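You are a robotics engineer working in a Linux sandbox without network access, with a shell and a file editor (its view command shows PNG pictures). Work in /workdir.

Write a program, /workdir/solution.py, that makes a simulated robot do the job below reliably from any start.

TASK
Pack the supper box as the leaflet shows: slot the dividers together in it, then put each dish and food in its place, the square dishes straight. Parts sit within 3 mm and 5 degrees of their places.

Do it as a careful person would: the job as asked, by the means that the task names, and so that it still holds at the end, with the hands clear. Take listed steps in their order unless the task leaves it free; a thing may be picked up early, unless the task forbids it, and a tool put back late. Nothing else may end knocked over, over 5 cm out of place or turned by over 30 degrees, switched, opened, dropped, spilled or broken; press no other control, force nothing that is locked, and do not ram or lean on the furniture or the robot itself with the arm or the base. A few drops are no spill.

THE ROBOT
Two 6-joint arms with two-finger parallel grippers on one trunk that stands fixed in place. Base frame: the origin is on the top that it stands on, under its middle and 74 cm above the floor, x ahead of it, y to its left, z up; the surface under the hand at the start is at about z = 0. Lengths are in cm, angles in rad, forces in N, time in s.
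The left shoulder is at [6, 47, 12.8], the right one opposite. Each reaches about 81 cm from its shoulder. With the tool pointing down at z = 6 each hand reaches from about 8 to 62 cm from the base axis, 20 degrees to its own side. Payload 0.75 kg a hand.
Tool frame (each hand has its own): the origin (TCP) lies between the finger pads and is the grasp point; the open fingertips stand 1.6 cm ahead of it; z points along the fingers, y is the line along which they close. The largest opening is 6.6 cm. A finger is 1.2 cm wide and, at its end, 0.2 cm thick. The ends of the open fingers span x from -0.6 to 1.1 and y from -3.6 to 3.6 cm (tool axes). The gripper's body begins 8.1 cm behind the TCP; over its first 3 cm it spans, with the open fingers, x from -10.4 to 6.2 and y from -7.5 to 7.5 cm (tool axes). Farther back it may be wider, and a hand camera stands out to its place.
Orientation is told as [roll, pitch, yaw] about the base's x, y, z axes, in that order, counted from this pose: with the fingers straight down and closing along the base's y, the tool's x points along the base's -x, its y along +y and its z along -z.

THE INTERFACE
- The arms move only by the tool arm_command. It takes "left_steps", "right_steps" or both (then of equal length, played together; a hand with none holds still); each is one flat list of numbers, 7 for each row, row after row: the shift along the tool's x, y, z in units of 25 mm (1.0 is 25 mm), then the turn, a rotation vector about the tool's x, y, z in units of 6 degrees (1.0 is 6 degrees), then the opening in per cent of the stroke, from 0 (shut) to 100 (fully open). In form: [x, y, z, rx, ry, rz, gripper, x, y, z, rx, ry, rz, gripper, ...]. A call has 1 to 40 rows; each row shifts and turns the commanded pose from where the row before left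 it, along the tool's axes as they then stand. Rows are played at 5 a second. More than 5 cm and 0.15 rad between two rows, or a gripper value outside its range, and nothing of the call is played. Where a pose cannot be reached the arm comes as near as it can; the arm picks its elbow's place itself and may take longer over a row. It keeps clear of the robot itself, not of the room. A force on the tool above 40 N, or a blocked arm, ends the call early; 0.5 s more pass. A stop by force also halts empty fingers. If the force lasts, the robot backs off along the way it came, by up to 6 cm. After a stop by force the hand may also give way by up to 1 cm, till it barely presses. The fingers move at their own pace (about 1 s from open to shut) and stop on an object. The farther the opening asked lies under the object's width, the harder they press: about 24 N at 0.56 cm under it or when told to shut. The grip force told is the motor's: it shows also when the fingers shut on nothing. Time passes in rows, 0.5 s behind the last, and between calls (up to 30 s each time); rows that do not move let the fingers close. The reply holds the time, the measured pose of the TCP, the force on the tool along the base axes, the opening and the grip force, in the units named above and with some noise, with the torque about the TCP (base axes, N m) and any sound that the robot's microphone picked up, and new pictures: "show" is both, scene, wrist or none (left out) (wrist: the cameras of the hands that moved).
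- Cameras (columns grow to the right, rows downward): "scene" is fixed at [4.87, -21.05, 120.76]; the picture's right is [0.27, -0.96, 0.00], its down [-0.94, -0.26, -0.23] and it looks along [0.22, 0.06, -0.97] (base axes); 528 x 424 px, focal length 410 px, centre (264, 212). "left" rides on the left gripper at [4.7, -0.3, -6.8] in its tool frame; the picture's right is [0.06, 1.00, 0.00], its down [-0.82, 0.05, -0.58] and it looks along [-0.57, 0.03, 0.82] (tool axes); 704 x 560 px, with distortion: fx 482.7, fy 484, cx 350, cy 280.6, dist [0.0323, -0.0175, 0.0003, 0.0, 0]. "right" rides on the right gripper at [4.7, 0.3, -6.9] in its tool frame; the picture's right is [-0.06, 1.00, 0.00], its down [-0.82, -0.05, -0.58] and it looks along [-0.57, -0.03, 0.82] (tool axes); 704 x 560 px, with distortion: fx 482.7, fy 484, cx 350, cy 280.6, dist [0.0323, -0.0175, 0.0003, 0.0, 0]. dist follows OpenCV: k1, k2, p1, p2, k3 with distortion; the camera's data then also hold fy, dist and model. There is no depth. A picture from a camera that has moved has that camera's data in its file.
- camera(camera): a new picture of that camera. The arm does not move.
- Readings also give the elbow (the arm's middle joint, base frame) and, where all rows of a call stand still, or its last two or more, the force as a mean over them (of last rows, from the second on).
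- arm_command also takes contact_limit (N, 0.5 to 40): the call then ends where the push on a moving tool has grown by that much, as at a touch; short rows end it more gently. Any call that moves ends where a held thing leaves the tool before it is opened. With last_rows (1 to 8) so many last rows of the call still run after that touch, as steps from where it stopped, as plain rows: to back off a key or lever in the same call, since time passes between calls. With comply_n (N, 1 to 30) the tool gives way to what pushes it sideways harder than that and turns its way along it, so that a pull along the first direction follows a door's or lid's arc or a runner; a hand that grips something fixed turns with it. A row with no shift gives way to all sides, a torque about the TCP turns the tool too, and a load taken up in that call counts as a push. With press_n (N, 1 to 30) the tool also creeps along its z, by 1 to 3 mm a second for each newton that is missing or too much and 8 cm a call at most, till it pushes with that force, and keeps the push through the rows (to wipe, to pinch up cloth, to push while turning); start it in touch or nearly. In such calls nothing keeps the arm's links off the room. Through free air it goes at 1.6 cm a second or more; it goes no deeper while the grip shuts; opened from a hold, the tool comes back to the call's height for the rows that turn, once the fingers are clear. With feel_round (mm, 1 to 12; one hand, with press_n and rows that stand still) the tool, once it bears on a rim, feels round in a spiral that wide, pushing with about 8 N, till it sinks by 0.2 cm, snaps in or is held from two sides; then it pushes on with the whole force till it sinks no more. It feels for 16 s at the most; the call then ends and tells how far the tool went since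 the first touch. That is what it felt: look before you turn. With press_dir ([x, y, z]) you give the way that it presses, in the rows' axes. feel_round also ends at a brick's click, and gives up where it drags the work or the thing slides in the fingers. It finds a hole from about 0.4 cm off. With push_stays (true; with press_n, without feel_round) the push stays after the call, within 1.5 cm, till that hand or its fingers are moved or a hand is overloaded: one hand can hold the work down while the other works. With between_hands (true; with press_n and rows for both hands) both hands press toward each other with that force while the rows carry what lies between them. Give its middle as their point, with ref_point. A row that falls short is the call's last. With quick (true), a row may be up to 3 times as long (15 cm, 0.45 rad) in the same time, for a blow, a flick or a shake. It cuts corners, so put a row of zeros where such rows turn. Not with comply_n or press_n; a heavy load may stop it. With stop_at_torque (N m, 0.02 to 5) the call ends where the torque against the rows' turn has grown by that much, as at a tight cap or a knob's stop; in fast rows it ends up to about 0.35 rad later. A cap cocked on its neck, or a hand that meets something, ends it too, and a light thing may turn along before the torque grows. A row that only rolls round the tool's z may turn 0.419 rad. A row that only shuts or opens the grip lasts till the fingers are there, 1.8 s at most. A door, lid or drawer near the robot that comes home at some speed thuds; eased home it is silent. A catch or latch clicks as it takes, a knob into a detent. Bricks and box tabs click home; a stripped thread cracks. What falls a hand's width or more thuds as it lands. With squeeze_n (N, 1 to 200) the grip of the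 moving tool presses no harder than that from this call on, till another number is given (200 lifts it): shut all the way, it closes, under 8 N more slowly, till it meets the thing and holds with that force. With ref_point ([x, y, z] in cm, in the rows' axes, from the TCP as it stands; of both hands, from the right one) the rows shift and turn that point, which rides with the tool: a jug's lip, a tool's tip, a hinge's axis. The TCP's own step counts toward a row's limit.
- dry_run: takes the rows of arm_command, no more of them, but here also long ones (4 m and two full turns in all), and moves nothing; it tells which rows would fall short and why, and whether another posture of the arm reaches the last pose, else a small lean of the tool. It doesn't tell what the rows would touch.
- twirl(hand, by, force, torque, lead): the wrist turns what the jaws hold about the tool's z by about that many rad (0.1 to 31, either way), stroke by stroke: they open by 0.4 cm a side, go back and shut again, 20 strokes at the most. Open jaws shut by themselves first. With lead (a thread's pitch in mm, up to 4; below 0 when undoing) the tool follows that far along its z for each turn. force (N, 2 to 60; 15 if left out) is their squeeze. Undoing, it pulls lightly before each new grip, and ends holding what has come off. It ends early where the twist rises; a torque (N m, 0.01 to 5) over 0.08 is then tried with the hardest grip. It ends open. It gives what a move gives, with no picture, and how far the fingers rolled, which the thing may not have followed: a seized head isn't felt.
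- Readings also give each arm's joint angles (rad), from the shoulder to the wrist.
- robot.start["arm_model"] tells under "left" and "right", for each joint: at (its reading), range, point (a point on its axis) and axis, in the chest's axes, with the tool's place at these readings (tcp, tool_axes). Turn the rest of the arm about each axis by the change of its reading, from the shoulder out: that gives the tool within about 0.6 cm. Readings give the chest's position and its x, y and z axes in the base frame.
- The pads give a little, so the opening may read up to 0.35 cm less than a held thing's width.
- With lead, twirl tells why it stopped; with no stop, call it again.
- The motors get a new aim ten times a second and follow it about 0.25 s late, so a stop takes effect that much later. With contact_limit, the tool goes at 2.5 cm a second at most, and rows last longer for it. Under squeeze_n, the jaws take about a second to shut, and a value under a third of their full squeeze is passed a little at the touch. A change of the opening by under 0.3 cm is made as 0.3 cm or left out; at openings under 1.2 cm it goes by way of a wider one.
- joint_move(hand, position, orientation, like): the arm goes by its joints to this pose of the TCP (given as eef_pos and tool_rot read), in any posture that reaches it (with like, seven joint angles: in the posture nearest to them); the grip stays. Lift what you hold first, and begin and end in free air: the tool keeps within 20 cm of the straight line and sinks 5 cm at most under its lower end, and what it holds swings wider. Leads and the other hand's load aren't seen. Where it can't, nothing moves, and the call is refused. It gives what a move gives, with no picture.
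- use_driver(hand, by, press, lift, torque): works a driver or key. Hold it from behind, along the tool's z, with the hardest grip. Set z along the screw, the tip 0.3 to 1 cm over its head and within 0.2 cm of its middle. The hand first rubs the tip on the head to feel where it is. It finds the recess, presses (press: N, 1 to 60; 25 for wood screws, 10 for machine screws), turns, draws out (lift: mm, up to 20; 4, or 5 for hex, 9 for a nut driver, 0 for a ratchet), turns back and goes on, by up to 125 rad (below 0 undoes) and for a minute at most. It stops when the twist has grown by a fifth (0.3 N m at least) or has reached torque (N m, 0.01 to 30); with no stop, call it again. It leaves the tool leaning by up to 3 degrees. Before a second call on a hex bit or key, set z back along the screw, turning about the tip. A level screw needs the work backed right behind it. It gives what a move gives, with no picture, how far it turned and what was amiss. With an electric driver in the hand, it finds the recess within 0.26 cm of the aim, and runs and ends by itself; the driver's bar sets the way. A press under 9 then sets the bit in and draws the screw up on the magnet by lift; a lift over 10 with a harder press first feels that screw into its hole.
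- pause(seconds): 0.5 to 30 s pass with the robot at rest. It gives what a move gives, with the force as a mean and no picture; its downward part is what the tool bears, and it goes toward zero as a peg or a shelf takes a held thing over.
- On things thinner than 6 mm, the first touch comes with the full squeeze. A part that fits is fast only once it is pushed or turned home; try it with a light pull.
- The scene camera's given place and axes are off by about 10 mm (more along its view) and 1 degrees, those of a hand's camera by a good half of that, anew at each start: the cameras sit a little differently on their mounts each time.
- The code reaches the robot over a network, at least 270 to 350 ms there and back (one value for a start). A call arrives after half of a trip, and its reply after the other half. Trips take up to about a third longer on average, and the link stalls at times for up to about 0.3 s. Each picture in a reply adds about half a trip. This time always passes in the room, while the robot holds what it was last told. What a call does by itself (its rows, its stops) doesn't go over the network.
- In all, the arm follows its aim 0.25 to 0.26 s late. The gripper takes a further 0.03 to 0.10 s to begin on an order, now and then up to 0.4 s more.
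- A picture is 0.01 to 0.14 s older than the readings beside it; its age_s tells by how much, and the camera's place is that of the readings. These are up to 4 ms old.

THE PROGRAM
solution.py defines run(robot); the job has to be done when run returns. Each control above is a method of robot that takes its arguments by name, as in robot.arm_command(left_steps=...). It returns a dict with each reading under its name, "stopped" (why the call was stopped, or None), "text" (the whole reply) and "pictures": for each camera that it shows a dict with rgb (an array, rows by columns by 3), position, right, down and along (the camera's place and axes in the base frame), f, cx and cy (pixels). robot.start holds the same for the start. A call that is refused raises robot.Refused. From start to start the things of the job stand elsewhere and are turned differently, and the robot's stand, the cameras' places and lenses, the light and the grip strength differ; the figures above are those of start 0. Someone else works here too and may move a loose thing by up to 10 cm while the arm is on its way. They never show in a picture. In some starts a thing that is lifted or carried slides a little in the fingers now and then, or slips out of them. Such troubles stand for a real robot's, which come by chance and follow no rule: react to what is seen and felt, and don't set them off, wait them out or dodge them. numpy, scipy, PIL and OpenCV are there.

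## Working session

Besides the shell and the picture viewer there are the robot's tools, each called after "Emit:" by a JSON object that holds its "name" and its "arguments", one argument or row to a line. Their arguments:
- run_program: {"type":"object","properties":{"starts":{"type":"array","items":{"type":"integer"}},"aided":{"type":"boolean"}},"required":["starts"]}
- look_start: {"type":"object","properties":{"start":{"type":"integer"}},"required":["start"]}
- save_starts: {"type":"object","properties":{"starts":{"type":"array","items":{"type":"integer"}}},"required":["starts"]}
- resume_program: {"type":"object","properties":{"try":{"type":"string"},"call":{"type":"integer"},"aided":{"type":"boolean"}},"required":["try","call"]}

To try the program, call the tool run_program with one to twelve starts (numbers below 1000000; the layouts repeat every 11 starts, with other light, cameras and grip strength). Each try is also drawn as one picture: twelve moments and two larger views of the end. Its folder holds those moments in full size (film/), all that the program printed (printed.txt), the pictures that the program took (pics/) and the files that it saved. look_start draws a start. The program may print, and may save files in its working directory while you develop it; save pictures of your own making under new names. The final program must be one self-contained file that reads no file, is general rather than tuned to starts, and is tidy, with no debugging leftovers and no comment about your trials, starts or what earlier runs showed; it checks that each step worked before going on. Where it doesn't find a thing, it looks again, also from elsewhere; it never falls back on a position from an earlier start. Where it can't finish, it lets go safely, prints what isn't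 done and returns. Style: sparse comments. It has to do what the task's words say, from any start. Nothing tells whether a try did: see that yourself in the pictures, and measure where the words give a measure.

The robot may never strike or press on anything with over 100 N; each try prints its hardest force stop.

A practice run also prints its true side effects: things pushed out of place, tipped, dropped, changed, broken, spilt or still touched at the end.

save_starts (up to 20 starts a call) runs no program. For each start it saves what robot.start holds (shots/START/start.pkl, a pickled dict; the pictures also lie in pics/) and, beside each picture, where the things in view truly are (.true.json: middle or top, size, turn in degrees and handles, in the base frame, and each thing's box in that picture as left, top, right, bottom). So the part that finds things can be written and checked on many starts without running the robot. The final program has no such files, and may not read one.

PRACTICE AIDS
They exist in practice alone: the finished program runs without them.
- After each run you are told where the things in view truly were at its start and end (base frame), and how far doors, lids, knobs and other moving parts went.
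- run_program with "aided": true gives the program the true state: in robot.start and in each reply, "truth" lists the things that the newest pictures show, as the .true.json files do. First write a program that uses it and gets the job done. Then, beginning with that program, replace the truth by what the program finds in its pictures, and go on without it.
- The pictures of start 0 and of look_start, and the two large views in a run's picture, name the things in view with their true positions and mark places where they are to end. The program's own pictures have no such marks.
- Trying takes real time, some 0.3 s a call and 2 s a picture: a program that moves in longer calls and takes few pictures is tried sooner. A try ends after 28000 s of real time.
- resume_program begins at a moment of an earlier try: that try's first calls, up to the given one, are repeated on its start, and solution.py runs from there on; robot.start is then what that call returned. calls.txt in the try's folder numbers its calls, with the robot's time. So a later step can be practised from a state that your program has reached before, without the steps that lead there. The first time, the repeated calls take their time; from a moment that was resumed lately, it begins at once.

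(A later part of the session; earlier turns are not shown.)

```bash
cd /workdir && cat src/50_things.py src/40_box.py
```

```text
# ---------------------------------------------------------------- things

ANY = (-999, 999)
BLUE, GREEN, YELLOW = ((205, 270), (0.2, 2), ANY), ((52, 160), (0.2, 2), ANY), ((37, 60), (0.5, 2), (0.6, 9))
WHITE, PINK, RED = (ANY, (-1, 0.24), (0.6, 9)), ((-40, 16), (0.09, 0.42), (0.7, 9)), ((-20, 4), (0.4, 2), ANY)
ORANGE, OCHRE = ((13, 24.5), (0.42, 2), (0.85, 9)), ((32.5, 41), (0.44, 0.75), (0.7, 9))
BROWN, CREAM, BLACK = ((12, 28), (0.25, 2), (0.25, 0.95)), ((34, 46), (0.2, 0.5), (0.85, 9)), (ANY, ANY, (-1, 0.48))
UMBER, PAPER = ((0, 50), ANY, (0, 0.75)), (ANY, (-1, 0.13), (0.7, 9))
GLOSS, DULL = (ANY, ANY, ANY, (-1, 0.25)), (ANY, ANY, (-1, 0.9), (-1, 0.19))


def lathe(*profile):
    """A round body from its radii at some heights."""
    angles = np.arange(40) * np.pi / 20
    return np.vstack([np.c_[r * np.cos(angles), r * np.sin(angles), np.full(40, z)] for r, z in profile])


def square(*profile):
    return np.vstack([grid((-r, r), (-r, r), [z]) for r, z in profile])


def pillow(size, radius=0.0):
    ball = unit(grid(*[(0, 0.41, 1)] * 3)[1:]) * radius + np.array(size) / 2 - radius
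    return np.unique(np.vstack([ball * signs for signs in corners((2, 2, 2))]), axis=0) + [0, 0, size[2] / 2]


class Kind:
    """A shape of convex, coloured parts, with its origin in the middle of its bounds.

    It looks the same after a turn by period degrees, and may lie in one of the falls (attitude, odds)."""

    def __init__(self, name, period, falls, parts, marks=(), walls=0, floors=(0, 1.2), screens=(), sheen=None):
        self.name, self.period, self.floors, self.sheen = name, period * DEG, floors, sheen
        self.rests = [(np.eye(4), 1), *falls]
        self.size = np.ptp(np.vstack([part for part, _ in parts]), axis=0)
        self.parts = [(part - [0, 0, self.size[2] / 2], colour) for part, colour in [*parts, *marks]]
        self.solids, self.screens, self.hollow = len(parts), list(screens), walls > 0
        self.points = np.vstack([part for part, _ in self.parts])
        self.radius = length(self.points).max()
        x, y, z = self.size / 2
        self.hull = grid(np.linspace(-x, x, int(x) + 2), (-y, y), (-z, z))
        self.blocks = [block(0, 0, 0, x, y, z) if period else block(0, 0, 0, x, z)]
        if walls:
            self.blocks = [(turn(Z, k * 2 * np.pi / walls) @ shift(x - 0.16), np.array([0.16, x * np.tan(np.pi / walls), z]))
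                           for k in range(walls)]

    def foot(self, pose):
        return moved(pose, self.points)[:, 2].min()

    def resting(self, pose, floor):
        return shift(z=floor - self.foot(pose)) @ pose

    def outline(self, pose, count, blocks=(), marks=True):
        """Points, tangents and part numbers of the edges that a camera sees of the shape at this pose."""
        parts = [part for part, _ in self.parts[:None if marks else self.solids]]
        spacing = 2 * np.pi * min(self.radius, 7) / length(pose[:3, 3]) / count
        pieces, fronts = [], []
        for k in np.argsort([length(moved(pose, part).mean(0)) for part in parts]):
            pixels = np.float32(project(np.eye(3), moved(pose, parts[k])) * 500)
            ring = parts[k][cv2.convexHull(pixels, returnPoints=False)[:, 0]]
            runs, rays = np.roll(ring, -1, 0) - ring, unit(moved(pose, ring))
            planes = np.cross(rays, np.roll(rays, -1, 0))
            ends = np.cumsum(length(planes))
            places = np.arange(spacing / 2, ends[-1], spacing)
            side = np.searchsorted(ends, places)
            points = ring[side] + runs[side] * (1 - (ends[side] - places) / length(planes)[side])[:, None]
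            seen = ~blocked([*blocks, *carried(pose, self.screens)], np.zeros((1, 3)), moved(pose, points))
            for front in fronts:
                seen &= (unit(moved(pose, points)) @ front.T).min(1) < -0.005
            fronts.append(unit(planes))
            pieces.append((points[seen], unit(runs[side])[seen], np.full(seen.sum(), k)))
        return map(np.concatenate, zip(*pieces))

    def tints(self, view, pixels, parts):
        """How well the pixels, a row for each point, have the colour of that point's part."""
        fit = np.zeros(pixels.shape[:2], np.float32)
        for k in np.unique(parts):
            fit[parts == k] = sample(tint(view, self.sheen or self.parts[k][1]), pixels[parts == k])
        return fit

    def match(self, view, pose, reach, blocks=()):
        points, tangents, parts = self.outline(pose, 40 + 12 * min(self.radius, 7), blocks)

        def strength(lines, colours):
            step, outward = colours[:, 4:] - colours[:, :-4], 2.5 * (lines[:, 2:3] - lines[:, :1])
            inside, outside = (self.tints(view, lines[:, 2:-2] + way * outward, parts) for way in (-1, 1))
            rise = np.sqrt(length(2 * step - step.mean(2, keepdims=True)) / 7)
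            return rise * (1 + (inside - outside) * (0.8 if reach > 3 else 0.3))

        return view.match(pose, points, tangents, reach, strength)

    def sides(self, view, pose, steps, width, blocks, marks):
        """Colour fit just inside and just outside the outline for each shift, where it is seen, and the parts."""
        back = inverse(view.camera)
        count = (20 + 3 * min(self.radius, 7)) * np.clip(0.3 / width, 0.5, 2)
        points, tangents, parts = self.outline(back @ pose, count, carried(back, blocks), marks)
        points, tangents = moved(back @ pose, points), tangents @ (back @ pose)[:3, :3].T
        pixels = project(view.lens, points[:, None] + steps @ back[:3, :3].T)
        outward = (unit(np.cross(tangents, points))[:, :2] * width * view.lens[0, 0] / points[:, 2:])[:, None]
        seen = ~marked(view.hidden, pixels) & (points[:, 2:] > 2)
        return self.tints(view, pixels - outward, parts), self.tints(view, pixels + outward, parts), seen, parts

    def contrast(self, views, pose, steps, width=0.3, blocks=(), fees=0.0):
        """How well the right colours end at the outline, at the best shift of the pose, and that pose."""
        total, count = 0, 0
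        for view in views:
            inside, outside, seen, _ = self.sides(view, pose, steps, width, blocks, False)
            total, count = total + ((inside - outside) * seen).sum(0), count + np.maximum(seen.sum(0), 0.7 * len(seen))
        scores = total / np.maximum(count, 1) - fees
        return scores.max(), shift(*steps[scores.argmax()]) @ pose

    def colouring(self, views, pose, blocks=()):
        """How well each colour shows, in the part where it shows best."""
        samples = [self.sides(view, pose, np.zeros((1, 3)), 0.13, blocks, True) for view in views]
        inside, _, seen, parts = map(np.concatenate, zip(*samples))
        inside, parts, best = inside[seen], parts[seen[:, 0]], {}
        for k in np.unique(parts):
            colour = self.parts[k][1]
            best[colour] = max(best.get(colour, 0), min(1, 2 * inside[parts == k].mean()))
        return np.mean([*best.values()] or [0])

    def fit(self, views, pose, spread, reaches, blocks=(), play=0.04, frame=np.eye(4)):
        """Returns the fitted pose and the share of the outline that lies on edges."""
        screens = {view: carried(inverse(view.camera), blocks) for view in views}
        return refine(pose, spread, reaches, [(view, view.camera) for view in views],
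                      lambda view, at, reach: self.match(view, at, reach, screens[view]), play, frame)[:2]

    def confirm(self, views, pose, blocks):
        """Fits the shape at rest close to a pose; returns a score up to 1 and the pose."""
        pose, share = self.fit(views, pose, [1, 1, 0.06, 0.01, 0.01, 0.3], (9, 5, 3, 3), blocks)
        if 0.3 < share < 0.8 and len(views) > 1:
            loose = [1, 1, 0.6] + [0.8 / self.radius] * 3
            leaning, better = self.fit(views, pose, loose, (9, 9, 5, 3, 3), blocks)
            pose, share = (leaning, better - 0.12) if better - 0.12 > share else (pose, share)
        contrast, _ = self.contrast(views, pose, np.zeros((1, 3)), blocks=blocks)
        _, odds = max(self.rests, key=lambda rest: np.abs(rest[0][2, :2]) @ np.abs(pose[2, :2]) + rest[0][2, 2] * pose[2, 2])
        spine = moved(pose, np.linspace(-0.45, 0.45, 9)[:, None] * self.size * [1, 0, 0])
        odds *= (self.hollow or np.median(distance_to(blocks, spine[:, None])) > 0.2) and self.foot(pose) > -0.7
        return odds * share * self.colouring(views, pose, blocks) * min(1, 0.4 + 1.5 * contrast), pose

    def align(self, views, near, attitude, floor, blocks):
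        """The best contrast and pose at rest in an attitude, about a level pose."""
        stages = [(np.arange(0, max(self.period if abs(attitude[2, 2]) > 0.5 else 2 * np.pi, 0.02) - 0.01, 15 * DEG), 2, 2)]
        if self.radius > 6:
            stages = [(np.array([-3, 0, 3]) * DEG, 7, 5), (np.arange(-2, 3) * DEG, 2, 1)]
        for yaws, along, across in stages:
            steps = grid(np.linspace(-along, along, 17), np.arange(-across, across + 0.1, 0.25), [0]) @ near[:3, :3].T
            poses = [self.resting(near @ turn(Z, yaw) @ attitude, floor) for yaw in yaws]
            contrast, pose = max((self.contrast(views, pose, steps, blocks=blocks) for pose in poses), key=first)
            near = flat(*pose[:2, 3], heading(pose))
        return contrast, pose

    def seek(self, views, near, blocks=(), floors=None):
        """The best score and pose of the shape at rest about a level pose."""
        best = 0, None
        for (attitude, odds), floor in itertools.product(self.rests, floors or self.floors):
            contrast, pose = self.align(views, near, attitude, floor, blocks) if best[0] < odds else (0, None)
            if contrast > 0.1:
                best = max(best, self.confirm(views, pose, blocks), key=first)
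        return best

    def spot(self, views, blocks, count, within=True):
        """Scores and poses at the likeliest places in a part of the map, the best first."""
        height, found = self.size[2] * 0.6 + min(self.floors), []
        for colour, part in {colour: part for part, colour in self.parts[self.solids - 1::-1]}.items():
            charts, seen = map(np.array, zip(*[view.from_above(tint(view, colour), height) for view in views]))
            weights = np.array([view.weight(MAP) for view in views]) * seen
            chart = (charts * weights).sum(0) / (weights.sum(0) + 0.1) * within
            chart[distance_to(blocks, MAP[..., None, :] + [0, 0, 1.7]) < 0] = 0
            extent = np.ptp(part, axis=0)[:2]
            size = np.maximum(0.8 * extent, extent - 1.2) + 0.4
            for near in rectangles(chart, size, 1.8, 1 if self.radius < 6 else 45, count):
                chosen = best_views(views, moved(near, corners(self.size * [0.7, 0.7, 0])) + [0, 0, height], blocks)
                for yaw in (0, np.pi)[:1 + (self.period > 4)] if chosen else ():
                    found.append(self.seek(chosen, near @ turn(Z, yaw), blocks))
        return sorted([pair for pair in found if pair[0]], key=first, reverse=True)


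def best_views(views, points, blocks, count=3):
    worth = [view.weight(points).mean() * (view.sees(points) & ~blocked(blocks, view.camera[None, :3, 3], points)).mean() ** 3
             for view in views]
    return [views[k] for k in np.argsort(worth)[::-1][:count] if worth[k] > 0.15 * max(worth)]


def dish(name, colour, rim):
    return Kind(name, 90, [(ON_SIDE, 0.6), (UPSIDE_DOWN, 0.65)], [(square((2.45, 0), (2.84, 1.78)), colour)],
                [(square((2.81, 1.79)), rim), (square((2.58, 1.8)), colour)], walls=4)


ON_SIDE, ON_END, UPSIDE_DOWN = turn(X, np.pi / 2), turn(Y, np.pi / 2), turn(X, np.pi)
WHITE_DISH, GREEN_DISH = dish('white dish', WHITE, BLUE), dish('green dish', GREEN, UMBER)
BOWL = Kind('blue bowl', 0, [(ON_SIDE, 0.7), (UPSIDE_DOWN, 0.8)],
            [(lathe((1.98, 0), (2.41, 0.44), (2.79, 2.45), (2.74, 2.5)), BLUE)], walls=8)
RADISH = Kind('radish', 0, [(ON_SIDE, 0.95)], [(lathe((1.52, 0), (1.75, 0.26), (1.75, 2.84), (1.52, 3.1)), OCHRE)])
SALMON = Kind('salmon', 180, [(ON_SIDE, 0.85), (ON_END, 0.85)], [(pillow((4.02, 2.63, 2.3), 0.45), ORANGE)])
OMELETTE = Kind('omelette', 180, [(ON_SIDE, 0.85), (ON_END, 0.85)], [(pillow((3.8, 2.8, 2.42), 0.53), YELLOW)])
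RICE = Kind('rice cake', 0, [(ON_SIDE, 0.8), (UPSIDE_DOWN, 0.7)],
            [(lathe((2.53, 0), (2.69, 0.34), (2.69, 2.63), (2.54, 2.89)), WHITE),
             (lathe((0.28, 2.85), (0.66, 3.03), (0.81, 3.31), (0.66, 3.59), (0.28, 3.78)), RED)])
POT = Kind('soy pot', 0, [(ON_SIDE, 0.95)],
           [(lathe((1.51, 0), (1.87, 0.38), (1.87, 3.18), (1.7, 3.68)), BROWN),
            (lathe((1.78, 3.68), (1.78, 4.1)), CREAM), (lathe((0.27, 4.1), (0.5, 4.92)), BROWN)])
SWEET = Kind('bean sweet', 0, [(UPSIDE_DOWN, 0.8)],
             [(lathe((1.8, 0), (2.39, 0.45), (2.43, 1.1), (2.27, 1.9), (1.66, 2.6), (0.8, 2.98), (0.1, 3.1)), PINK)])


class Divider(Kind):
    """A glossy black strip with notches. It is sought in pictures in which all else that is black is masked."""

    def __init__(self, name, span, notches):
        super().__init__(name, 180, [], [(pillow((span, 0.6, 3.6)), BLACK)], sheen=GLOSS)
        self.notches, self.random = notches, np.random.default_rng(0)

    def match_upright(self, view, pose, reach, blocks):
        """Matches the edges that the gloss does not blur: the far one on top, and those of the near face."""
        eye, (x, y, z) = inverse(pose)[:3, 3], self.size / 2
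        side, slant = 1 if eye[1] > 0 else -1, np.arctan2(abs(eye[1]), eye[2])
        edges = [((0.3 - x, -y, z), (x - 0.3, -y, z), -LESS_RED)]
        if slant < 4 * DEG:
            edges.append(((x - 0.3, y, z), (0.3 - x, y, z), -LESS_RED))
        if slant > 15 * DEG:
            edges.append(((x - 0.8, y, -z), (0.8 - x, y, -z), REDDER))
            edges += [((way * x, y, way * z), (way * x, y, -way * z), REDDER) for way in (1, -1) if way * eye[0] < x + 0.5] * 3
        segments = [(*(np.array([start, end]) * [1, side, 1])[::-side], weights) for start, end, weights in edges]
        return view.match_segments(pose, segments, 0.3, reach, carried(inverse(view.camera @ pose), blocks))

    def fit_upright(self, views, start, roll, blocks):
        """The pose over the box, the share of the outline on edges, and how many times an end shows clearly."""
        pose, share, matches = refine(start, [0.6, 0.4, 0.4, roll, 0.06, 0.03], (25, 12, 6, 3, 3),
                                      [(view, view.camera) for view in views],
                                      functools.partial(self.match_upright, blocks=blocks), 0.02, level(start))
        ends = [match.points[np.abs(match.misses(inverse(view.camera) @ pose)) < 2, 0] for view, match in zip(views, matches)]
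        return pose, share, sum((way * along > self.size[0] / 2 - 0.01).sum() > 11 for along in ends for way in (1, -1))

    def notched(self, views, pose):
        """How much lighter than their surround the notches are, with a bonus for standing the right way up."""
        points = moved(pose, self.notches[:, None] + grid(np.linspace(-1.2, 1.2, 13), [0], [0]))
        lines = np.float32([sample(view.rgb[..., 0], view.pixels(points)) for view in views])
        return np.maximum(lines[..., 4:-4].max(-1) - lines[..., [0, 1, -2, -1]].max(-1), 0).mean() + 3 * pose[2, 2]

    def spot(self, views, blocks, count, within=True):
        """Scores and poses, in any attitude, at which it covers the most black, the best first."""
        charts = [(tint(view, DULL) + tint(view, GLOSS) - 1) * (view.hidden == 0) for view in views]
        eyes = np.array([view.camera[:3, 3] for view in views])
        face = grid(np.linspace(-0.48, 0.48, 15), [0], (-0.42, 0, 0.42)) * self.size

        def black(points):
            return np.array([sample(chart, view.pixels(points)) for view, chart in zip(views, charts)])

        def worth(poses):
            areas, points = np.abs(unit(moved(inverse(poses), eyes))) @ [0, 1, 0.17], moved(poses, face)
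            return (black(points).mean(-1) * areas.T).sum(0) + np.minimum(points[..., 2].min(1), 0)

        layers = [MAP + [0, 0, z] for z in (0.4, 1.6, 3, 4.6)]
        odds = np.array([np.maximum(black(layer).sum(0), 0.01) ** 4 * within for layer in layers]).ravel()
        points, found = np.reshape(layers, (-1, 3)), []
        odds[distance_to(blocks, points[:, None]) < 0] = 0
        for _ in range(count):
            seeds = np.array([shift(*point) for point in self.random.choice(points, 200, p=odds / odds.sum())])
            poses = jumbled(np.repeat(seeds, 30, 0), [0, 0, 0, 3, 0.1, 3], self.random)
            for k in range(30):
                poses = poses[np.argsort(-worth(poses))[:max(250 - 20 * k, 30)]]
                spread = np.array([2.5, 0.8, 0.8, 0.5, 0.08, 0.08]) * 0.9 ** k
                poses = np.vstack([poses, jumbled(np.repeat(poses, 8, 0), spread, self.random)])
            odds[distance_to(carried(poses[0], self.blocks), points[:, None]) < 3] *= 1e-9
            chosen = best_views(views, moved(poses[0], face), blocks, 4)
            if len(chosen) > 1:
                pose, _ = self.fit(chosen, poses[0], [1, 0.5, 0.5, 0.25, 0.04, 0.04], (12, 9, 5, 3), blocks, frame=poses[0])
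                score, pose = self.confirm(chosen, pose, blocks)
                found.append((score, max(pose, pose @ UPSIDE_DOWN, key=functools.partial(self.notched, chosen))))
        return sorted(found, key=first, reverse=True)


LONG_DIVIDER = Divider('long divider', 26.8, grid((-4.6, 4.6), [0], (0.5, 0.9, 1.3)))
SHORT_DIVIDER = Divider('short divider', 17.8, grid([0], [0], (-0.5, -0.9, -1.3)))
RACK_SLOTS = ((LONG_DIVIDER, 4.45), (SHORT_DIVIDER, 0), (SHORT_DIVIDER, -4.45))
RACK = block(0, 0, -1.6, 7.5, 6.1, 0.8)
FULL_RACK = Kind('rack', 360, [], [(pillow(kind.size) + [0, y, 0], BLACK) for kind, y in RACK_SLOTS],
                 floors=(0.6,), screens=[RACK])
BOARD = Kind('board', 180, [], [(pillow((25, 17, 1.2), 0.2), CREAM)], floors=(0,))
LEAFLET = Kind('leaflet', 360, [], [(np.array([[x, y, z] for x in (-21, 21) for y, z in ((-9.6, 0), (4.3, 26.2))]), PAPER)])
LEAFLET_STAND = [(shift(y=-2.65) @ turn(X, 62 * DEG) @ shift(z=-2), np.array([21.2, 15, 2.1])), block(0, 4, -3, 21.2, 6, 10)]


def spot_leaflet(views):
    """The pose of the leaflet, which faces the robot from the far side, and the share of its outline seen."""
    pose = shift(65, -5, 13.3)
    for reach in ((15, 36), (7.5, 7.5)):
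        steps = grid(*[np.arange(-far, far + 1, 1.5) for far in reach], [0])
        _, pose = max((LEAFLET.contrast(views, flat(*pose[:2, 3], yaw * DEG, 13.3), steps, 1.2)
                       for yaw in range(-115, -64, 5)), key=first)
    views = sorted(views, key=lambda view: -LEAFLET.contrast([view], pose, np.zeros((1, 3)), 1.2)[0])[:5]
    return LEAFLET.fit(views, pose, [2, 2, 0, 0, 0, 0.1], (25, 12, 6, 3), play=0.1)

# ---------------------------------------------------------------- box and calibration

BOX_INSIDE, BOX_HEIGHT, BOX_FLOOR, SLOT_TOP = (27.0, 18.0), 4.4, 0.6, 4.2
SLOT_DEPTH = SLOT_TOP - BOX_FLOOR
BOX_RIM = grid(np.linspace(-13.5, 13.5, 7), (-9, 9), [BOX_HEIGHT])
BOX_RIM = np.vstack([BOX_RIM, grid((-13.5, 13.5), np.linspace(-4.5, 4.5, 3), [BOX_HEIGHT])])
BOX_LINES = (grid(np.arange(-13, 14), (-9, 0, 9), [BOX_HEIGHT]),
             grid((-13.5, -4.6, 4.6, 13.5), np.arange(-8.5, 9), [BOX_HEIGHT]))
BOX_WALLS = [wall for way in (1, -1) for wall in (block(13.8 * way, 0, 2.2, 0.3, 9.6, 2.2),
                                                   block(0, 9.3 * way, 2.2, 14.1, 0.3, 2.2))]
BOX_TOPS = [(shift(z=2.15) @ at, half * [1, 1, 0.02]) for at, half in BOX_WALLS]
TABLE_COLOUR = np.array([1, 0.733, 0.48])
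ERROR_SPREAD = np.r_[np.array([1, 1, 1, 3, 3, 3]) * DEG, [0.5] * 3, [0.5 * DEG] * 3, [0.6] * 3, [0.8 * DEG] * 3]


def match_box(view, pose, reach, blocks=(), divided=False):
    """The red-to-black edges of the rim and the dividers and, close up, the rim against the table."""
    eye, segments = inverse(pose)[:3, 3], []
    for side in range(4):
        spin = turn(Z, side * np.pi / 2)
        far, wide = (13.51, 9.0) if side % 2 == 0 else (9.0, 13.51)
        out = spin[:3, 0] @ eye
        lines = [(far + 0.03, 4.38, LESS_RED) if out > far else (far, 4.29, LESS_RED)]
        if reach < 10 and out < far + 0.5:
            lines.append((far + 0.585, 4.38, BRIGHTER))
        if divided:
            lines += [(x - 0.3, SLOT_TOP, LESS_RED) for x in ((0,) if side % 2 else (-4.6, 4.6)) if out > x]
        segments += [(*moved(spin, np.array([[x, wide - 0.5, z], [x, 0.5 - wide, z]])), tone) for x, z, tone in lines]
    return view.match_segments(pose, segments, 0.6 if length(eye) > 22 else 0.3, reach, blocks)


def spot_box(views):
    chart = max((view.from_above(view.rgb[..., 0] > 2.0 * view.rgb[..., 1] + 10, BOX_HEIGHT)[0] for view in views),
                key=np.sum)
    return rectangles(chart, BOX_INSIDE, 3, 60, 1)[0] if chart.sum() > 500 else None


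def match_fingers(view, pose, reach):
    segments = []
    for side in (1, -1):
        chain = (np.array([[-2.13, 0.45, -4.55], [-0.51, 0, 0], [0.5, 0, 0], [0.5, 0.168, 0], [1.0, 1.3, -2.55]])
                 + [0, view.opening / 2, 0]) * [1, side, 1]
        for start, end in (chain[0:2], chain[1:3], chain[3:5]):
            start, end = start + 0.12 * unit(end - start), end + 0.12 * unit(start - end)
            segments.append((start, end, BRIGHTER) if side > 0 else (end, start, BRIGHTER))
    return view.match_segments(pose, segments, 0.1, reach, masked=False)


def measure_fingers(views):
    """Matches the outline of the open fingers in the mean of pictures with various backgrounds."""
    arm = views[0].arm
    blend = View(arm, views[0].rgb)
    blend.rgb, blend.opening = np.mean([view.rgb for view in views], 0, np.float32), views[0].opening
    pose, share, matches = refine(np.eye(4), ERROR_SPREAD[12:] * [1, 1, 1, 2, 2, 2], (70, 45, 25, 12, 6, 3, 3),
                                  [(blend, arm.given_mount)], match_fingers)
    if share < 0.6:
        raise Trouble(f'the {arm.name} camera does not show its fingers')
    arm.set_errors(np.r_[arm.errors[:12], offset(pose, np.eye(4))])
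    return matches[0]


def adjust(arms, box, sightings, fingers):
    """Finds the arms' errors and the box's pose that explain all sightings (view, matches) of the rim."""
    spread = np.r_[np.tile(ERROR_SPREAD, len(arms)), 20, 20, 1]

    def misses(values):
        for arm, errors in zip(arms, values[:-3].reshape(-1, 18)):
            arm.set_errors(errors)
        pose = box @ flat(*values[-3:])
        return np.concatenate([matches.misses(inverse(view.camera) @ pose) for view, matches in sightings]
                              + [fingers[arm].misses(inverse(arm.mount)) for arm in arms])

    values = np.concatenate([arm.errors for arm in arms] + [np.zeros(3)])
    for tolerance in (30, 6, 1.5):
        values = robust_fit(misses, values, spread, tolerance, 3)
    misses(values)
    return box @ flat(*values[-3:])


def sight_box(view, box):
    """Matches the rim in one picture without trusting the camera's pose."""
    spread, eyes = [4, 4, 4, 0.1, 0.1, 0.1], [(view, view.camera)]
    for fresh in (False, True):
        start = spot_box([view]) if fresh else box
        if start is not None:
            start = start @ turn(Z, np.pi * (start[:2, 0] @ box[:2, 0] < 0))
            _, share, matches = refine(start, spread, (45, 25, 12, 6, 3, 3), eyes, match_box)
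            if share > 0.8 and len(matches[0].points) > 90:
                return view, matches[0]
    return None


def balance(views):
    """Sets a camera's colour gains so that the table has its usual colour."""
    points = grid(np.arange(5, 55, 2), np.arange(-55, 50, 2), [0])
    colours = 1.0 + np.vstack([sample(view.rgb, view.pixels(points[view.sees(points)])[None])[0]
                               for view in views if view.sees(points).any()])
    views[0].arm.gain = TABLE_COLOUR / (np.median(colours[:, 1]) * np.median(colours / colours[:, 1:2], 0))
```

```bash
cd /workdir && cat src/60_motion.py src/20_arm.py
```

```text
# ---------------------------------------------------------------- moving and looking

TRAVEL_HEIGHT = 7.0
POLE = [block(0, 0, 60, 2.5, 60), block(0, 0, 2, 5, 2.5)]
BEHIND_POLE = [block(-10, 0, 60, 10, 4, 60)]
STANDS = [part for y in (47, -47) for part in (block(6, y, 8, 5.5, 8), block(6, y, 1, 9.7, 1.5))]
BACK_OF_TABLE = [block(66, 0, 14, 17, 90, 14)]
PANTRY_CORNERS = [block(74, 52, 5, 10, 20, 5), block(74, -62, 10, 10, 21, 10.5)]
TABLE = grid(np.arange(2, 72, 4), np.arange(-70, 54, 4), [1.5])


class Cell:
    """The two arms and what stands in their way."""

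    def __init__(self, robot):
        self.arms = [Arm(robot, 'left'), Arm(robot, 'right')]
        self.random = np.random.default_rng(0)
        self.furniture = BACK_OF_TABLE
        self.box = None

    def other(self, arm):
        return self.arms[arm is self.arms[0]]

    def nearer(self, point):
        return sorted(self.arms, key=lambda arm: length(arm.shoulder[:3, 3] - point))

    def surroundings(self):
        return self.furniture + POLE + STANDS

    def leeway(self, centres, radii):
        return np.minimum(distance_to(self.furniture + POLE + BEHIND_POLE, centres, radii),
                          distance_to(STANDS, centres[..., :-6, :], radii[:-6]))

    def room(self, arm, joints, floor=TRAVEL_HEIGHT, mate=None):
        """How far the arm is, at these joints, from the floor level, the furniture and the other arm."""
        centres, radii = arm.balls(joints)
        room = np.minimum(self.leeway(centres, radii), reserve(joints)) - 1.4
        others, sizes = self.other(arm).balls(mate)
        squares = ((centres ** 2).sum(-1)[..., None] + (others ** 2).sum(-1)[..., None, :]
                   - 2 * centres @ np.swapaxes(others, -1, -2))
        room = np.minimum(room, (np.sqrt(np.abs(squares)) - radii[:, None] - sizes).min((-1, -2)) - 2)
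        return np.minimum(room, (centres[..., 2] - radii).min(-1) - floor)

    def route(self, arm, goal):
        """Joint positions that lead to goal through free air, or None."""
        def folded(joints, share):
            return joints + share * (PARKED - joints) * [0, 1, 1, 1, 1, 0]

        start = arm.joints
        rooms = self.room(arm, np.array([start, goal])) - 0.2
        middle = (start + goal) / 2
        ways = [[]] + [[folded(middle, share)] for share in (0.15, 0.3, 0.6)]
        ways += [[folded(start, share), folded(goal, share)] for share in (0.2, 0.5, 1)]
        for near in ([middle], [folded(start, 0.3), folded(goal, 0.3)]):
            ways += list(near + self.random.normal(0, 0.45, (60, len(near), 6)) * [1, 0.6, 0.6, 1, 1, 2])
        for way in ways:
            stops = [start, *way, goal]
            joints = np.vstack([np.linspace(a, b, int(np.abs(b - a).max() / 0.06) + 4)[1:]
                                for a, b in zip(stops, stops[1:])])
            needed = np.minimum(np.clip(rooms.min(), -1.3, 0), rooms[0] + 8 * np.abs(joints - start).max(1))
            if all(map(within_limits, way)) and outreach(joints).min() > 6 and (self.room(arm, joints) > needed).all():
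                return stops[1:]
        return None

    def travel(self, arm, goal):
        way = self.route(arm, goal)
        if way is None and self.park(self.other(arm)):
            way = self.route(arm, goal)
        if way is None:
            raise Trouble(f'the {arm.name} arm has no free way')
        arm.follow(way, 2.5 if arm.held else 4.0)
        arm.swing()

    def park(self, arm):
        """Folds an empty arm away; tells whether it moved."""
        way = None if arm.held or np.abs(arm.joints - PARKED).max() < 0.1 else self.route(arm, PARKED)
        if way:
            arm.follow(way, 4.0)
        return bool(way)

    def viewpoints(self, arm, points, distance, elevation, blocks=(), count=1500, targets=None):
        """Random joint positions that aim the camera at the targets, with the points that each sees."""
        targets = points.mean(0)[None] if targets is None else targets
        azimuth, roll = self.random.uniform(-np.pi, np.pi, (2, count))
        cameras = turn(Z, azimuth) @ turn(Y, np.pi / 2 + self.random.uniform(*elevation, count) * DEG) @ turn(Z, roll)
        cameras[:, :3, 3] = (self.random.choice(targets, count)
                             - self.random.uniform(*distance, (count, 1)) * cameras[:, :3, 2])
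        cameras = cameras @ turn(X, -self.random.uniform(0.02, 0.25, count))
        joints = arm.solve(cameras @ inverse(arm.mount))
        good = within_limits(joints) & (distance_to(STANDS, moved(cameras @ inverse(arm.mount), GRIPPER[:, :3])) > 9)
        joints, cameras = joints[good], cameras[good]
        seen = ~marked(finger_mask(arm, FULL_OPENING, 20), project(arm.lens, moved(inverse(cameras), points)))
        eyes = cameras[:, None, :3, 3]
        seen &= ~blocked([*blocks, *POLE], eyes, points[None])
        centres, radii = self.other(arm).balls()
        for centre, radius in zip(centres[radii > 0], radii[radii > 0]):
            part = np.clip(((centre - eyes) * (points - eyes)).sum(2) / ((points - eyes) ** 2).sum(2), 0, 1)
            seen &= length(eyes + part[..., None] * (points - eyes) - centre) > radius + 0.5
        return joints, cameras, seen

    def snap(self, arm):
        view = arm.picture()
        self.other(arm).read(arm.reply)
        view.mate = self.other(arm).joints
        view.hide(self.other(arm))
        return view

    def visit(self, arm, joints, costs):
        """Takes a picture from the cheapest of the joint positions that can be reached."""
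        order = np.argsort(costs)[:300]
        order = order[np.isfinite(costs[order])]
        for k in order[self.room(arm, joints[order]) > 0.5][:4] if len(order) else ():
            way = self.route(arm, joints[k])
            if way:
                arm.jaws = FULL_OPENING
                try:
                    arm.follow(way, 4.0)
                    return self.snap(arm)
                except Trouble as trouble:
                    print(f'Looking round: {trouble}.')
        return None

    def look(self, arm, points, distance, elevation, blocks=(), unlike=None):
        """Takes a picture of the points, from another side than the view unlike; None if it cannot."""
        joints, cameras, seen = self.viewpoints(arm, points, distance, elevation, [*blocks, *self.furniture])
        rays = cameras[:, :3, 3] - points.mean(0)
        costs = 10 * (1 - seen.mean(1)) + 0.25 * length(joints - arm.joints) + 0.06 * length(rays)
        if unlike:
            costs += 4 * np.maximum(unit(rays) @ unit(unlike.camera[:3, 3] - points.mean(0)), 0.3)
        return self.visit(arm, joints, np.where(seen.mean(1) > 0.4, costs, np.inf))

    def survey(self, count, views=()):
        """Adds pictures from high up, count for each arm, of the parts of the table seen least."""
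        views = list(views)
        for arm in self.arms:
            self.park(self.other(arm))
            side = TABLE[TABLE[:, 1] * np.sign(arm.shoulder[1, 3]) > -12]
            for _ in range(count):
                joints, cameras, seen = self.viewpoints(arm, side, (38, 56), (50, 90), count=3000, targets=side)
                lack = np.maximum(1 - sum(view.weight(side) * view.sees(side) for view in views), 0.05)
                gain = np.minimum(view_weight(cameras[:, None, :3, 3] - side) * seen, lack).sum(1)
                views += filter(None, [self.visit(arm, joints, 2 * length(joints - arm.joints) - gain)])
        return views

    def calibration_poses(self, arm, count):
        """Views of the box that differ as much as can be, in a short order."""
        joints, _, seen = self.viewpoints(arm, moved(self.box, BOX_RIM), (24, 48), (38, 90), self.furniture, 5000)
        joints = joints[np.argsort(-seen.mean(1))[:max((seen.mean(1) > 0.7).sum(), 60)][:400]]
        joints = joints[self.room(arm, joints) > 3]
        if len(joints) < count:
            raise Trouble(f'the {arm.name} arm cannot look at the box')
        scaled = joints * [3, 1.5, 1.5, 1, 1, 0.6]
        chosen = [0]
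        while len(chosen) < count:
            chosen.append(length(scaled[:, None] - scaled[chosen]).min(1).argmax())
        poses, rest = [arm.joints], list(joints[chosen])
        while rest:
            poses.append(rest.pop(length(np.array(rest) - poses[-1]).argmin()))
        return poses[1:]

    def calibrate(self):
        """Calibrates both arms on the box and returns the pictures taken, or None if they do not agree."""
        for arm in self.arms:
            arm.set_errors(np.zeros(18))
        views, sightings = self.survey(3), []
        fingers = {arm: measure_fingers([view for view in views if view.arm is arm]) for arm in self.arms}
        self.box = spot_box(views)
        if self.box is None:
            return None
        for arm in self.arms[::-1]:
            self.park(self.other(arm))
            own = []
            for joints in self.calibration_poses(arm, 10):
                for view in filter(None, [self.visit(arm, joints[None], np.zeros(1))]):
                    views.append(view)
                    own += filter(None, [sight_box(view, self.box)])
                    self.box = adjust([arm], self.box, own, fingers) if own else self.box
            if len(own) < 6:
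                return None
            sightings += own
            fingers[arm] = measure_fingers([view for view in views if view.arm is arm])
            balance([view for view in views if view.arm is arm])
        self.box = adjust(self.arms, self.box, sightings, fingers)
        misfits = [np.median(np.abs(matches.misses(inverse(view.camera) @ self.box))) for view, matches in sightings]
        for view in views:
            view.hide(self.other(view.arm))
        note('calibrated', self.box, len(sightings), max(misfits))
        return views if sorted(misfits)[-2] < 2 else None

# ---------------------------------------------------------------- arm

# The tool frame used here has its origin between the fingertips.
TIP = shift(0.36, 0, 1.55)
UPPER_ARM, FOREARM, WRIST = (5.96, 0, 30.0), 30.0, 19.97
JOINT_LOW = np.array([-2.9, -1.3, 0.6, -1.6, 0.25, -2.95])
JOINT_HIGH = np.array([2.9, 1.16, 2.75, 1.6, 2.1, 2.95])
SWING = np.array([0.5, 1.8, -2.0, 0.9, 0.9, 0.7]) * DEG
WIDEST_BAND = np.array([0.07, 1.5, 0.45, 0.1, 0.1, 0.05]) * DEG
STIFFNESS = np.array([200, 230, 230, 90, 115, 40]) * 100  # N cm per rad
ROW_UNITS = np.array([2.5] * 3 + [6 * DEG] * 3)
FULL_OPENING = 6.6
PARKED = np.array([0.0, -0.55, 2.0, 0.0, 1.45, 0.0])

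# One finger as cross-sections: z, least and most x, inner and outer y from the pad.
FINGER = np.array([[0.0, -0.51, 0.5, 0.0, 0.17], [-5.2, -2.37, 1.52, 0.51, 2.47],
                   [-6.0, -2.7, 2.2, 0.58, 2.6], [-7.2, -3.15, 2.55, 0.65, 2.7]])
# Rail, camera, motor and bracket of the gripper as balls: x, y, z, radius.
GRIPPER = np.array([(-0.4, y, -11.8, 2.6) for y in np.linspace(-5.8, 5.8, 5)]
                   + [(-0.4, y, -8.8, 2.2) for y in (-4.4, -2, 2, 4.4)]
                   + [(4.8, 0, -9.4, 1.4), (2.6, 0, -10.2, 1.2), (-8.2, 0, -14.6, 3.2), (-4.5, 0, -15.5, 2.2),
                      (-0.4, 0, -15.5, 3.4), (-0.4, 0, -19, 3.6), (-0.4, 0, -22, 4.2)])
# The robot keeps its hand, taken as wide open, out of these zones under the shoulder.
KEEP_OUT = [block(0, 0, -12.8, 11.3, 9.3), block(0, 0, -12.8, 6.2, 15)]


def links(joints):
    """Upper arm, forearm and TCP as seen from the shoulder."""
    q = np.moveaxis(joints, -1, 0)
    upper = turn(Z, q[0]) @ turn(Y, q[1])
    fore = upper @ shift(*UPPER_ARM) @ turn(Y, q[2])
    tcp = fore @ shift(z=FOREARM) @ turn(Z, q[3]) @ turn(Y, q[4]) @ turn(Z, q[5]) @ shift(z=WRIST)
    return upper, fore, tcp


def joints_for(tcp):
    wrist = tcp[..., :3, 3] - WRIST * tcp[..., :3, 2]
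    upper, crook = np.hypot(UPPER_ARM[0], UPPER_ARM[2]), np.arctan2(UPPER_ARM[0], UPPER_ARM[2])
    bend = np.arccos(np.clip((length(wrist) ** 2 - upper ** 2 - FOREARM ** 2) / (2 * upper * FOREARM), -1, 1))
    waist = np.arctan2(wrist[..., 1], wrist[..., 0])
    shoulder = (np.arctan2(length(wrist[..., :2]), wrist[..., 2]) - crook
                - np.arctan2(FOREARM * np.sin(bend), upper + FOREARM * np.cos(bend)))
    rest = turn(Y, -shoulder - bend - crook) @ turn(Z, -waist) @ tcp
    return np.stack([waist, shoulder, bend + crook, np.arctan2(rest[..., 1, 2], rest[..., 0, 2]),
                     np.arccos(np.clip(rest[..., 2, 2], -1, 1)), np.arctan2(rest[..., 2, 1], -rest[..., 2, 0])], -1)


def outreach(joints):
    """How far the wrist is from the waist's axis."""
    shoulder, elbow = joints[..., 1], joints[..., 2]
    return UPPER_ARM[0] * np.cos(shoulder) + UPPER_ARM[2] * np.sin(shoulder) + FOREARM * np.sin(shoulder + elbow)


def within_limits(joints):
    return ((joints > JOINT_LOW) & (joints < JOINT_HIGH)).all(-1) & (outreach(joints) > 8)


def paced(start, end, pace):
    """Joint positions on the way to end, one for each row of at most pace cm."""
    steps = np.diff(links(np.linspace(start, end, 21))[2], axis=0) * 20
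    rows = max(length(steps[:, :3, 3]).max() / pace, length(steps[:, :3, :3].reshape(20, 9)).max() / 0.195)
    return list(np.linspace(start, end, int(rows) + 2)[1:])


def bearing(joints):
    """How far the aim must lead the joints for each newton with which the hand is to push down."""
    return (links(joints)[2] - links(joints + 1e-5 * np.eye(6))[2])[:, 2, 3] / 1e-5 / STIFFNESS


def pointing(yaw, tilt=0.0):
    """Fingers down, then tipped about their closing axis toward the heading yaw."""
    return turn(Z, yaw) @ turn(Y, np.pi - tilt)


def finger_points(opening, sides, depths, across=2):
    x0, x1, y0, y1 = (np.interp(depths, -FINGER[:, 0], column) for column in FINGER.T[1:])
    return np.vstack([np.c_[x, side * (opening / 2 + y), -np.asarray(depths)]
                      for side in sides for x in np.linspace(x0, x1, across) for y in (y0, y1)])


def hand_balls(opening, fine=False):
    depths = np.r_[np.linspace(0, 4, 11), 5.2, 7.2] if fine else np.linspace(0, 7.2, 7)
    points = finger_points(opening, (1, -1), depths, 2 + fine)
    return np.vstack([points, GRIPPER[:, :3]]), np.r_[np.zeros(len(points)), GRIPPER[:, 3]]


def reserve(joints):
    points, radii = hand_balls(FULL_OPENING)
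    return distance_to(KEEP_OUT, moved(links(joints)[2] @ TIP, points), radii)


class Arm:
    """One arm with its camera. Its joints have friction, so each is led beyond its goal."""

    def __init__(self, robot, name):
        self.robot, self.name = robot, name
        self.shoulder = shift(6, 47 if name == 'left' else -47, 12.8)
        self.read(robot.start)
        picture = robot.start['pictures'][name]
        camera = shift(*picture['position'])
        camera[:3, :3] = Rotation.from_matrix(np.c_[picture['right'], picture['down'], picture['along']]).as_matrix()
        self.given_mount = inverse(self.tcp @ TIP) @ camera
        self.lens = np.array([[picture['f'], 0, picture['cx']], [0, picture['fy'], picture['cy']], [0, 0, 1]])
        self.size = picture['rgb'].shape[1::-1]
        self.undistortion = cv2.initUndistortRectifyMap(self.lens, np.array(picture['dist'], float), None,
                                                        self.lens, self.size, cv2.CV_32FC1)
        self.set_errors(np.zeros(18))
        self.aim, self.sag, self.band, self.way = self.tcp, np.zeros(6), np.zeros(6), np.zeros(6)
        self.jaws = self.opening
        self.held, self.hold, self.width = None, None, None
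        self.gain = np.full(3, 1 / 150)

    def set_errors(self, errors):
        """Joint zeros, the stand and the camera mount, six numbers each."""
        self.errors = errors
        self.base = self.shoulder @ motion(errors[6:12])
        self.mount = motion(errors[12:]) @ self.given_mount

    def read(self, reply):
        self.reply = reply
        self.tcp = shift(*reply[self.name + '_eef_pos']) @ np.diag([-1.0, 1, -1, 1])
        self.tcp[:3, :3] = Rotation.from_euler('xyz', reply[self.name + '_tool_rot']).as_matrix() @ self.tcp[:3, :3]
        self.joints = joints_for(inverse(self.shoulder) @ self.tcp)
        self.opening = reply[self.name + '_opening']

    def tool(self, joints=None):
        """Where the fingertips truly are at these readings."""
        return self.base @ links((self.joints if joints is None else joints) + self.errors[:6])[2] @ TIP

    def load(self):
        return self.tool() @ self.hold

    def solve(self, tool):
        return joints_for(inverse(self.base) @ tool @ inverse(TIP)) - self.errors[:6]

    def balls(self, joints=None):
        """Centres and radii of balls that cover the load, the hand, the forearm and the upper arm."""
        upper, fore, tcp = (self.base @ link
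                            for link in links((self.joints if joints is None else joints) + self.errors[:6]))
        along, (hand, radii) = np.linspace(0.15, 1, 6)[:, None], hand_balls(self.opening)
        load = moved(self.hold, self.held.kind.hull) if self.held else np.zeros((0, 3))
        centres = np.concatenate([moved(tcp @ TIP, np.vstack([load, hand])),
                                  moved(fore, along * [0, 0, FOREARM]), moved(upper, along * UPPER_ARM)], -2)
        return centres, np.r_[np.zeros(len(load)), radii, np.full(12, 4.5)]

    def play(self, aims, **options):
        """Sends joint aims as rows."""
        for k in range(0, len(aims), 40):
            aim, steps = self.aim, []
            for joints in aims[k:k + 40]:
                row = np.round(offset(aim, self.shoulder @ links(joints)[2]) / ROW_UNITS, 4)
                aim = aim @ motion(row * ROW_UNITS)
                steps += [*row.tolist(), round(float(np.clip(self.jaws / FULL_OPENING, 0, 1)) * 100, 1)]
            try:
                self.read(self.robot.arm_command(**{self.name + '_steps': steps}, **options))
            except self.robot.Refused as refusal:
                raise Trouble(f'a move of the {self.name} arm was refused ({refusal})') from refusal
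            self.aim = aim
            if self.reply['stopped'] or 'out of reach' in self.reply['text']:
                self.aim, self.way = self.tcp, np.zeros(6)
                raise Trouble(f'the {self.name} arm was stopped ({self.reply["stopped"] or "out of reach"})')

    def aimed(self):
        return joints_for(inverse(self.shoulder) @ self.aim)

    def follow(self, path, pace=3.5, learn=0.0):
        """Goes through the joint positions of path at pace cm a row."""
        aims, here = [self.aimed()], self.joints
        for goal in path:
            way = np.where(np.abs(goal - here) > 0.03 * DEG, np.sign(goal - here), self.way)
            lead = self.sag + way * self.band
            if (way != self.way).any():
                aims += paced(aims[-1], here + lead, 3.5)
            aims += paced(aims[-1], goal + lead, pace)
            here, self.way = goal, way
        self.play(aims[1:])
        self.sag = np.clip(self.sag + learn * (here - self.joints), -3 * DEG, 3 * DEG)

    def swing(self):
        """Moves the joints slowly to and fro, which shows the middle and the width of their dead bands here."""
        middle, leads = self.joints + self.sag, []
        for way in (1, -1):
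            self.play(np.linspace(self.aimed(), middle + way * SWING, 8)[1:])
            leads.append(self.aimed() - self.joints)
        self.sag, self.way = np.mean(leads, 0), -np.sign(SWING)
        self.band = np.minimum(np.abs(leads[0] - leads[1]) / 2, WIDEST_BAND)
        note('swing', self.name, self.sag / DEG, self.band / DEG)

    def line(self, start, end):
        step = offset(start, end)
        parts = int(max(length(step[:3]) / 1.5, length(step[3:]) / 0.1)) + 1
        return self.solve(np.array([start @ motion(step * k / parts) for k in range(1, parts + 1)]))

    def slide(self, *tools, pace=1.2, learn=0.7):
        """Goes through the tool poses on straight lines."""
        path = np.vstack([self.line(*pair) for pair in zip((self.tool(),) + tools, tools)])
        if np.abs(np.diff(np.vstack([self.joints, path]), axis=0)).max() > 0.6:
            raise Trouble(f'the {self.name} arm has no straight way')
        self.follow(path, pace, learn)

    def nudge(self, tool, tries=1):
        """Shifts the aim by what the hand lacks to tool, which leaves the friction in the joints as it is."""
        for _ in range(tries):
            step = (self.shoulder @ links(self.solve(tool))[2] - self.tcp)[:3, 3]
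            if length(step) < 0.15:
                break
            rows = int(length(step) / 0.5) + 1
            aims = np.array([shift(*step * k / rows) @ self.aim for k in range(1, rows + 1)])
            self.play(joints_for(inverse(self.shoulder) @ aims))

    def trim(self, pose, hold, points, slack):
        """Brings the points of a thing at hold in the hand within slack of their places at pose, in free air.

        The wrist moves in uneven steps, so this takes some tries. The shoulder, which sticks most, is left out."""
        def misses(joints):
            return ((moved(inverse(pose) @ self.tool(joints) @ hold, points) - points) / slack).reshape(*joints.shape[:-1], -1)

        ease = np.array([1, 0, 0.3, 1, 1, 1]) * 0.5 * DEG
        for k in range(30):
            errors = misses(self.joints)
            note('trim', k, errors.reshape(-1, 3) * slack)
            if np.abs(errors).max() < 1 + k / 40:
                return True
            slopes = (misses(self.joints + 0.01 * np.diag(ease)) - errors) * 100
            step = -0.6 * ease * np.linalg.solve(slopes @ slopes.T + np.eye(6), slopes @ errors)
            self.play([self.aimed() + step] * 2)
        return False

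    def settle(self, pose, hold, points, slack, way=(0, 0, -1)):
        """Comes along a way until the points of a thing at hold in the hand are within slack of their places at pose."""
        tool = pose @ inverse(hold)
        for k in range(6):
            self.slide(shift(*np.multiply(way, -0.6)) @ tool, tool, pace=0.4, learn=0.6)
            miss = moved(inverse(pose) @ self.tool() @ hold, points) - points
            note('settle', self.name, k, np.abs(miss).max(0))
            if (np.abs(miss) < np.multiply(slack, 1 + k / 6)).all():
                break

    def press(self, lowest, most):
        """Pushes straight down, with up to most newtons, till the fingertips are at lowest or sink no more."""
        start, force = self.tool(), 6
        while force <= most and self.tool()[2, 3] > lowest and self.reply[self.name + '_ft_force'][2] < 29:
            height = self.tool()[2, 3]
            joints = self.solve(shift(z=height - 0.25 - start[2, 3]) @ start)
            self.play(np.linspace(self.aimed(), joints + self.sag + force * bearing(joints), 4)[1:])
            force += 4 * (height - self.tool()[2, 3] < 0.15)
            note('press', force, (self.tool() - start)[:3, 3], self.reply[self.name + '_ft_force'])

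    def relax(self):
        """Aims at the middle of the dead bands, where the joints neither push nor creep."""
        self.play(paced(self.aimed(), self.joints + self.sag, 0.5))
        self.way = np.zeros(6)

    def set_jaws(self, opening, squeeze=200):
        self.jaws = opening
        self.play([self.aimed()] * 2, squeeze_n=squeeze)

    def picture(self):
        self.play([self.aimed()], show='wrist')
        return View(self, self.reply['pictures'][self.name]['rgb'])
```

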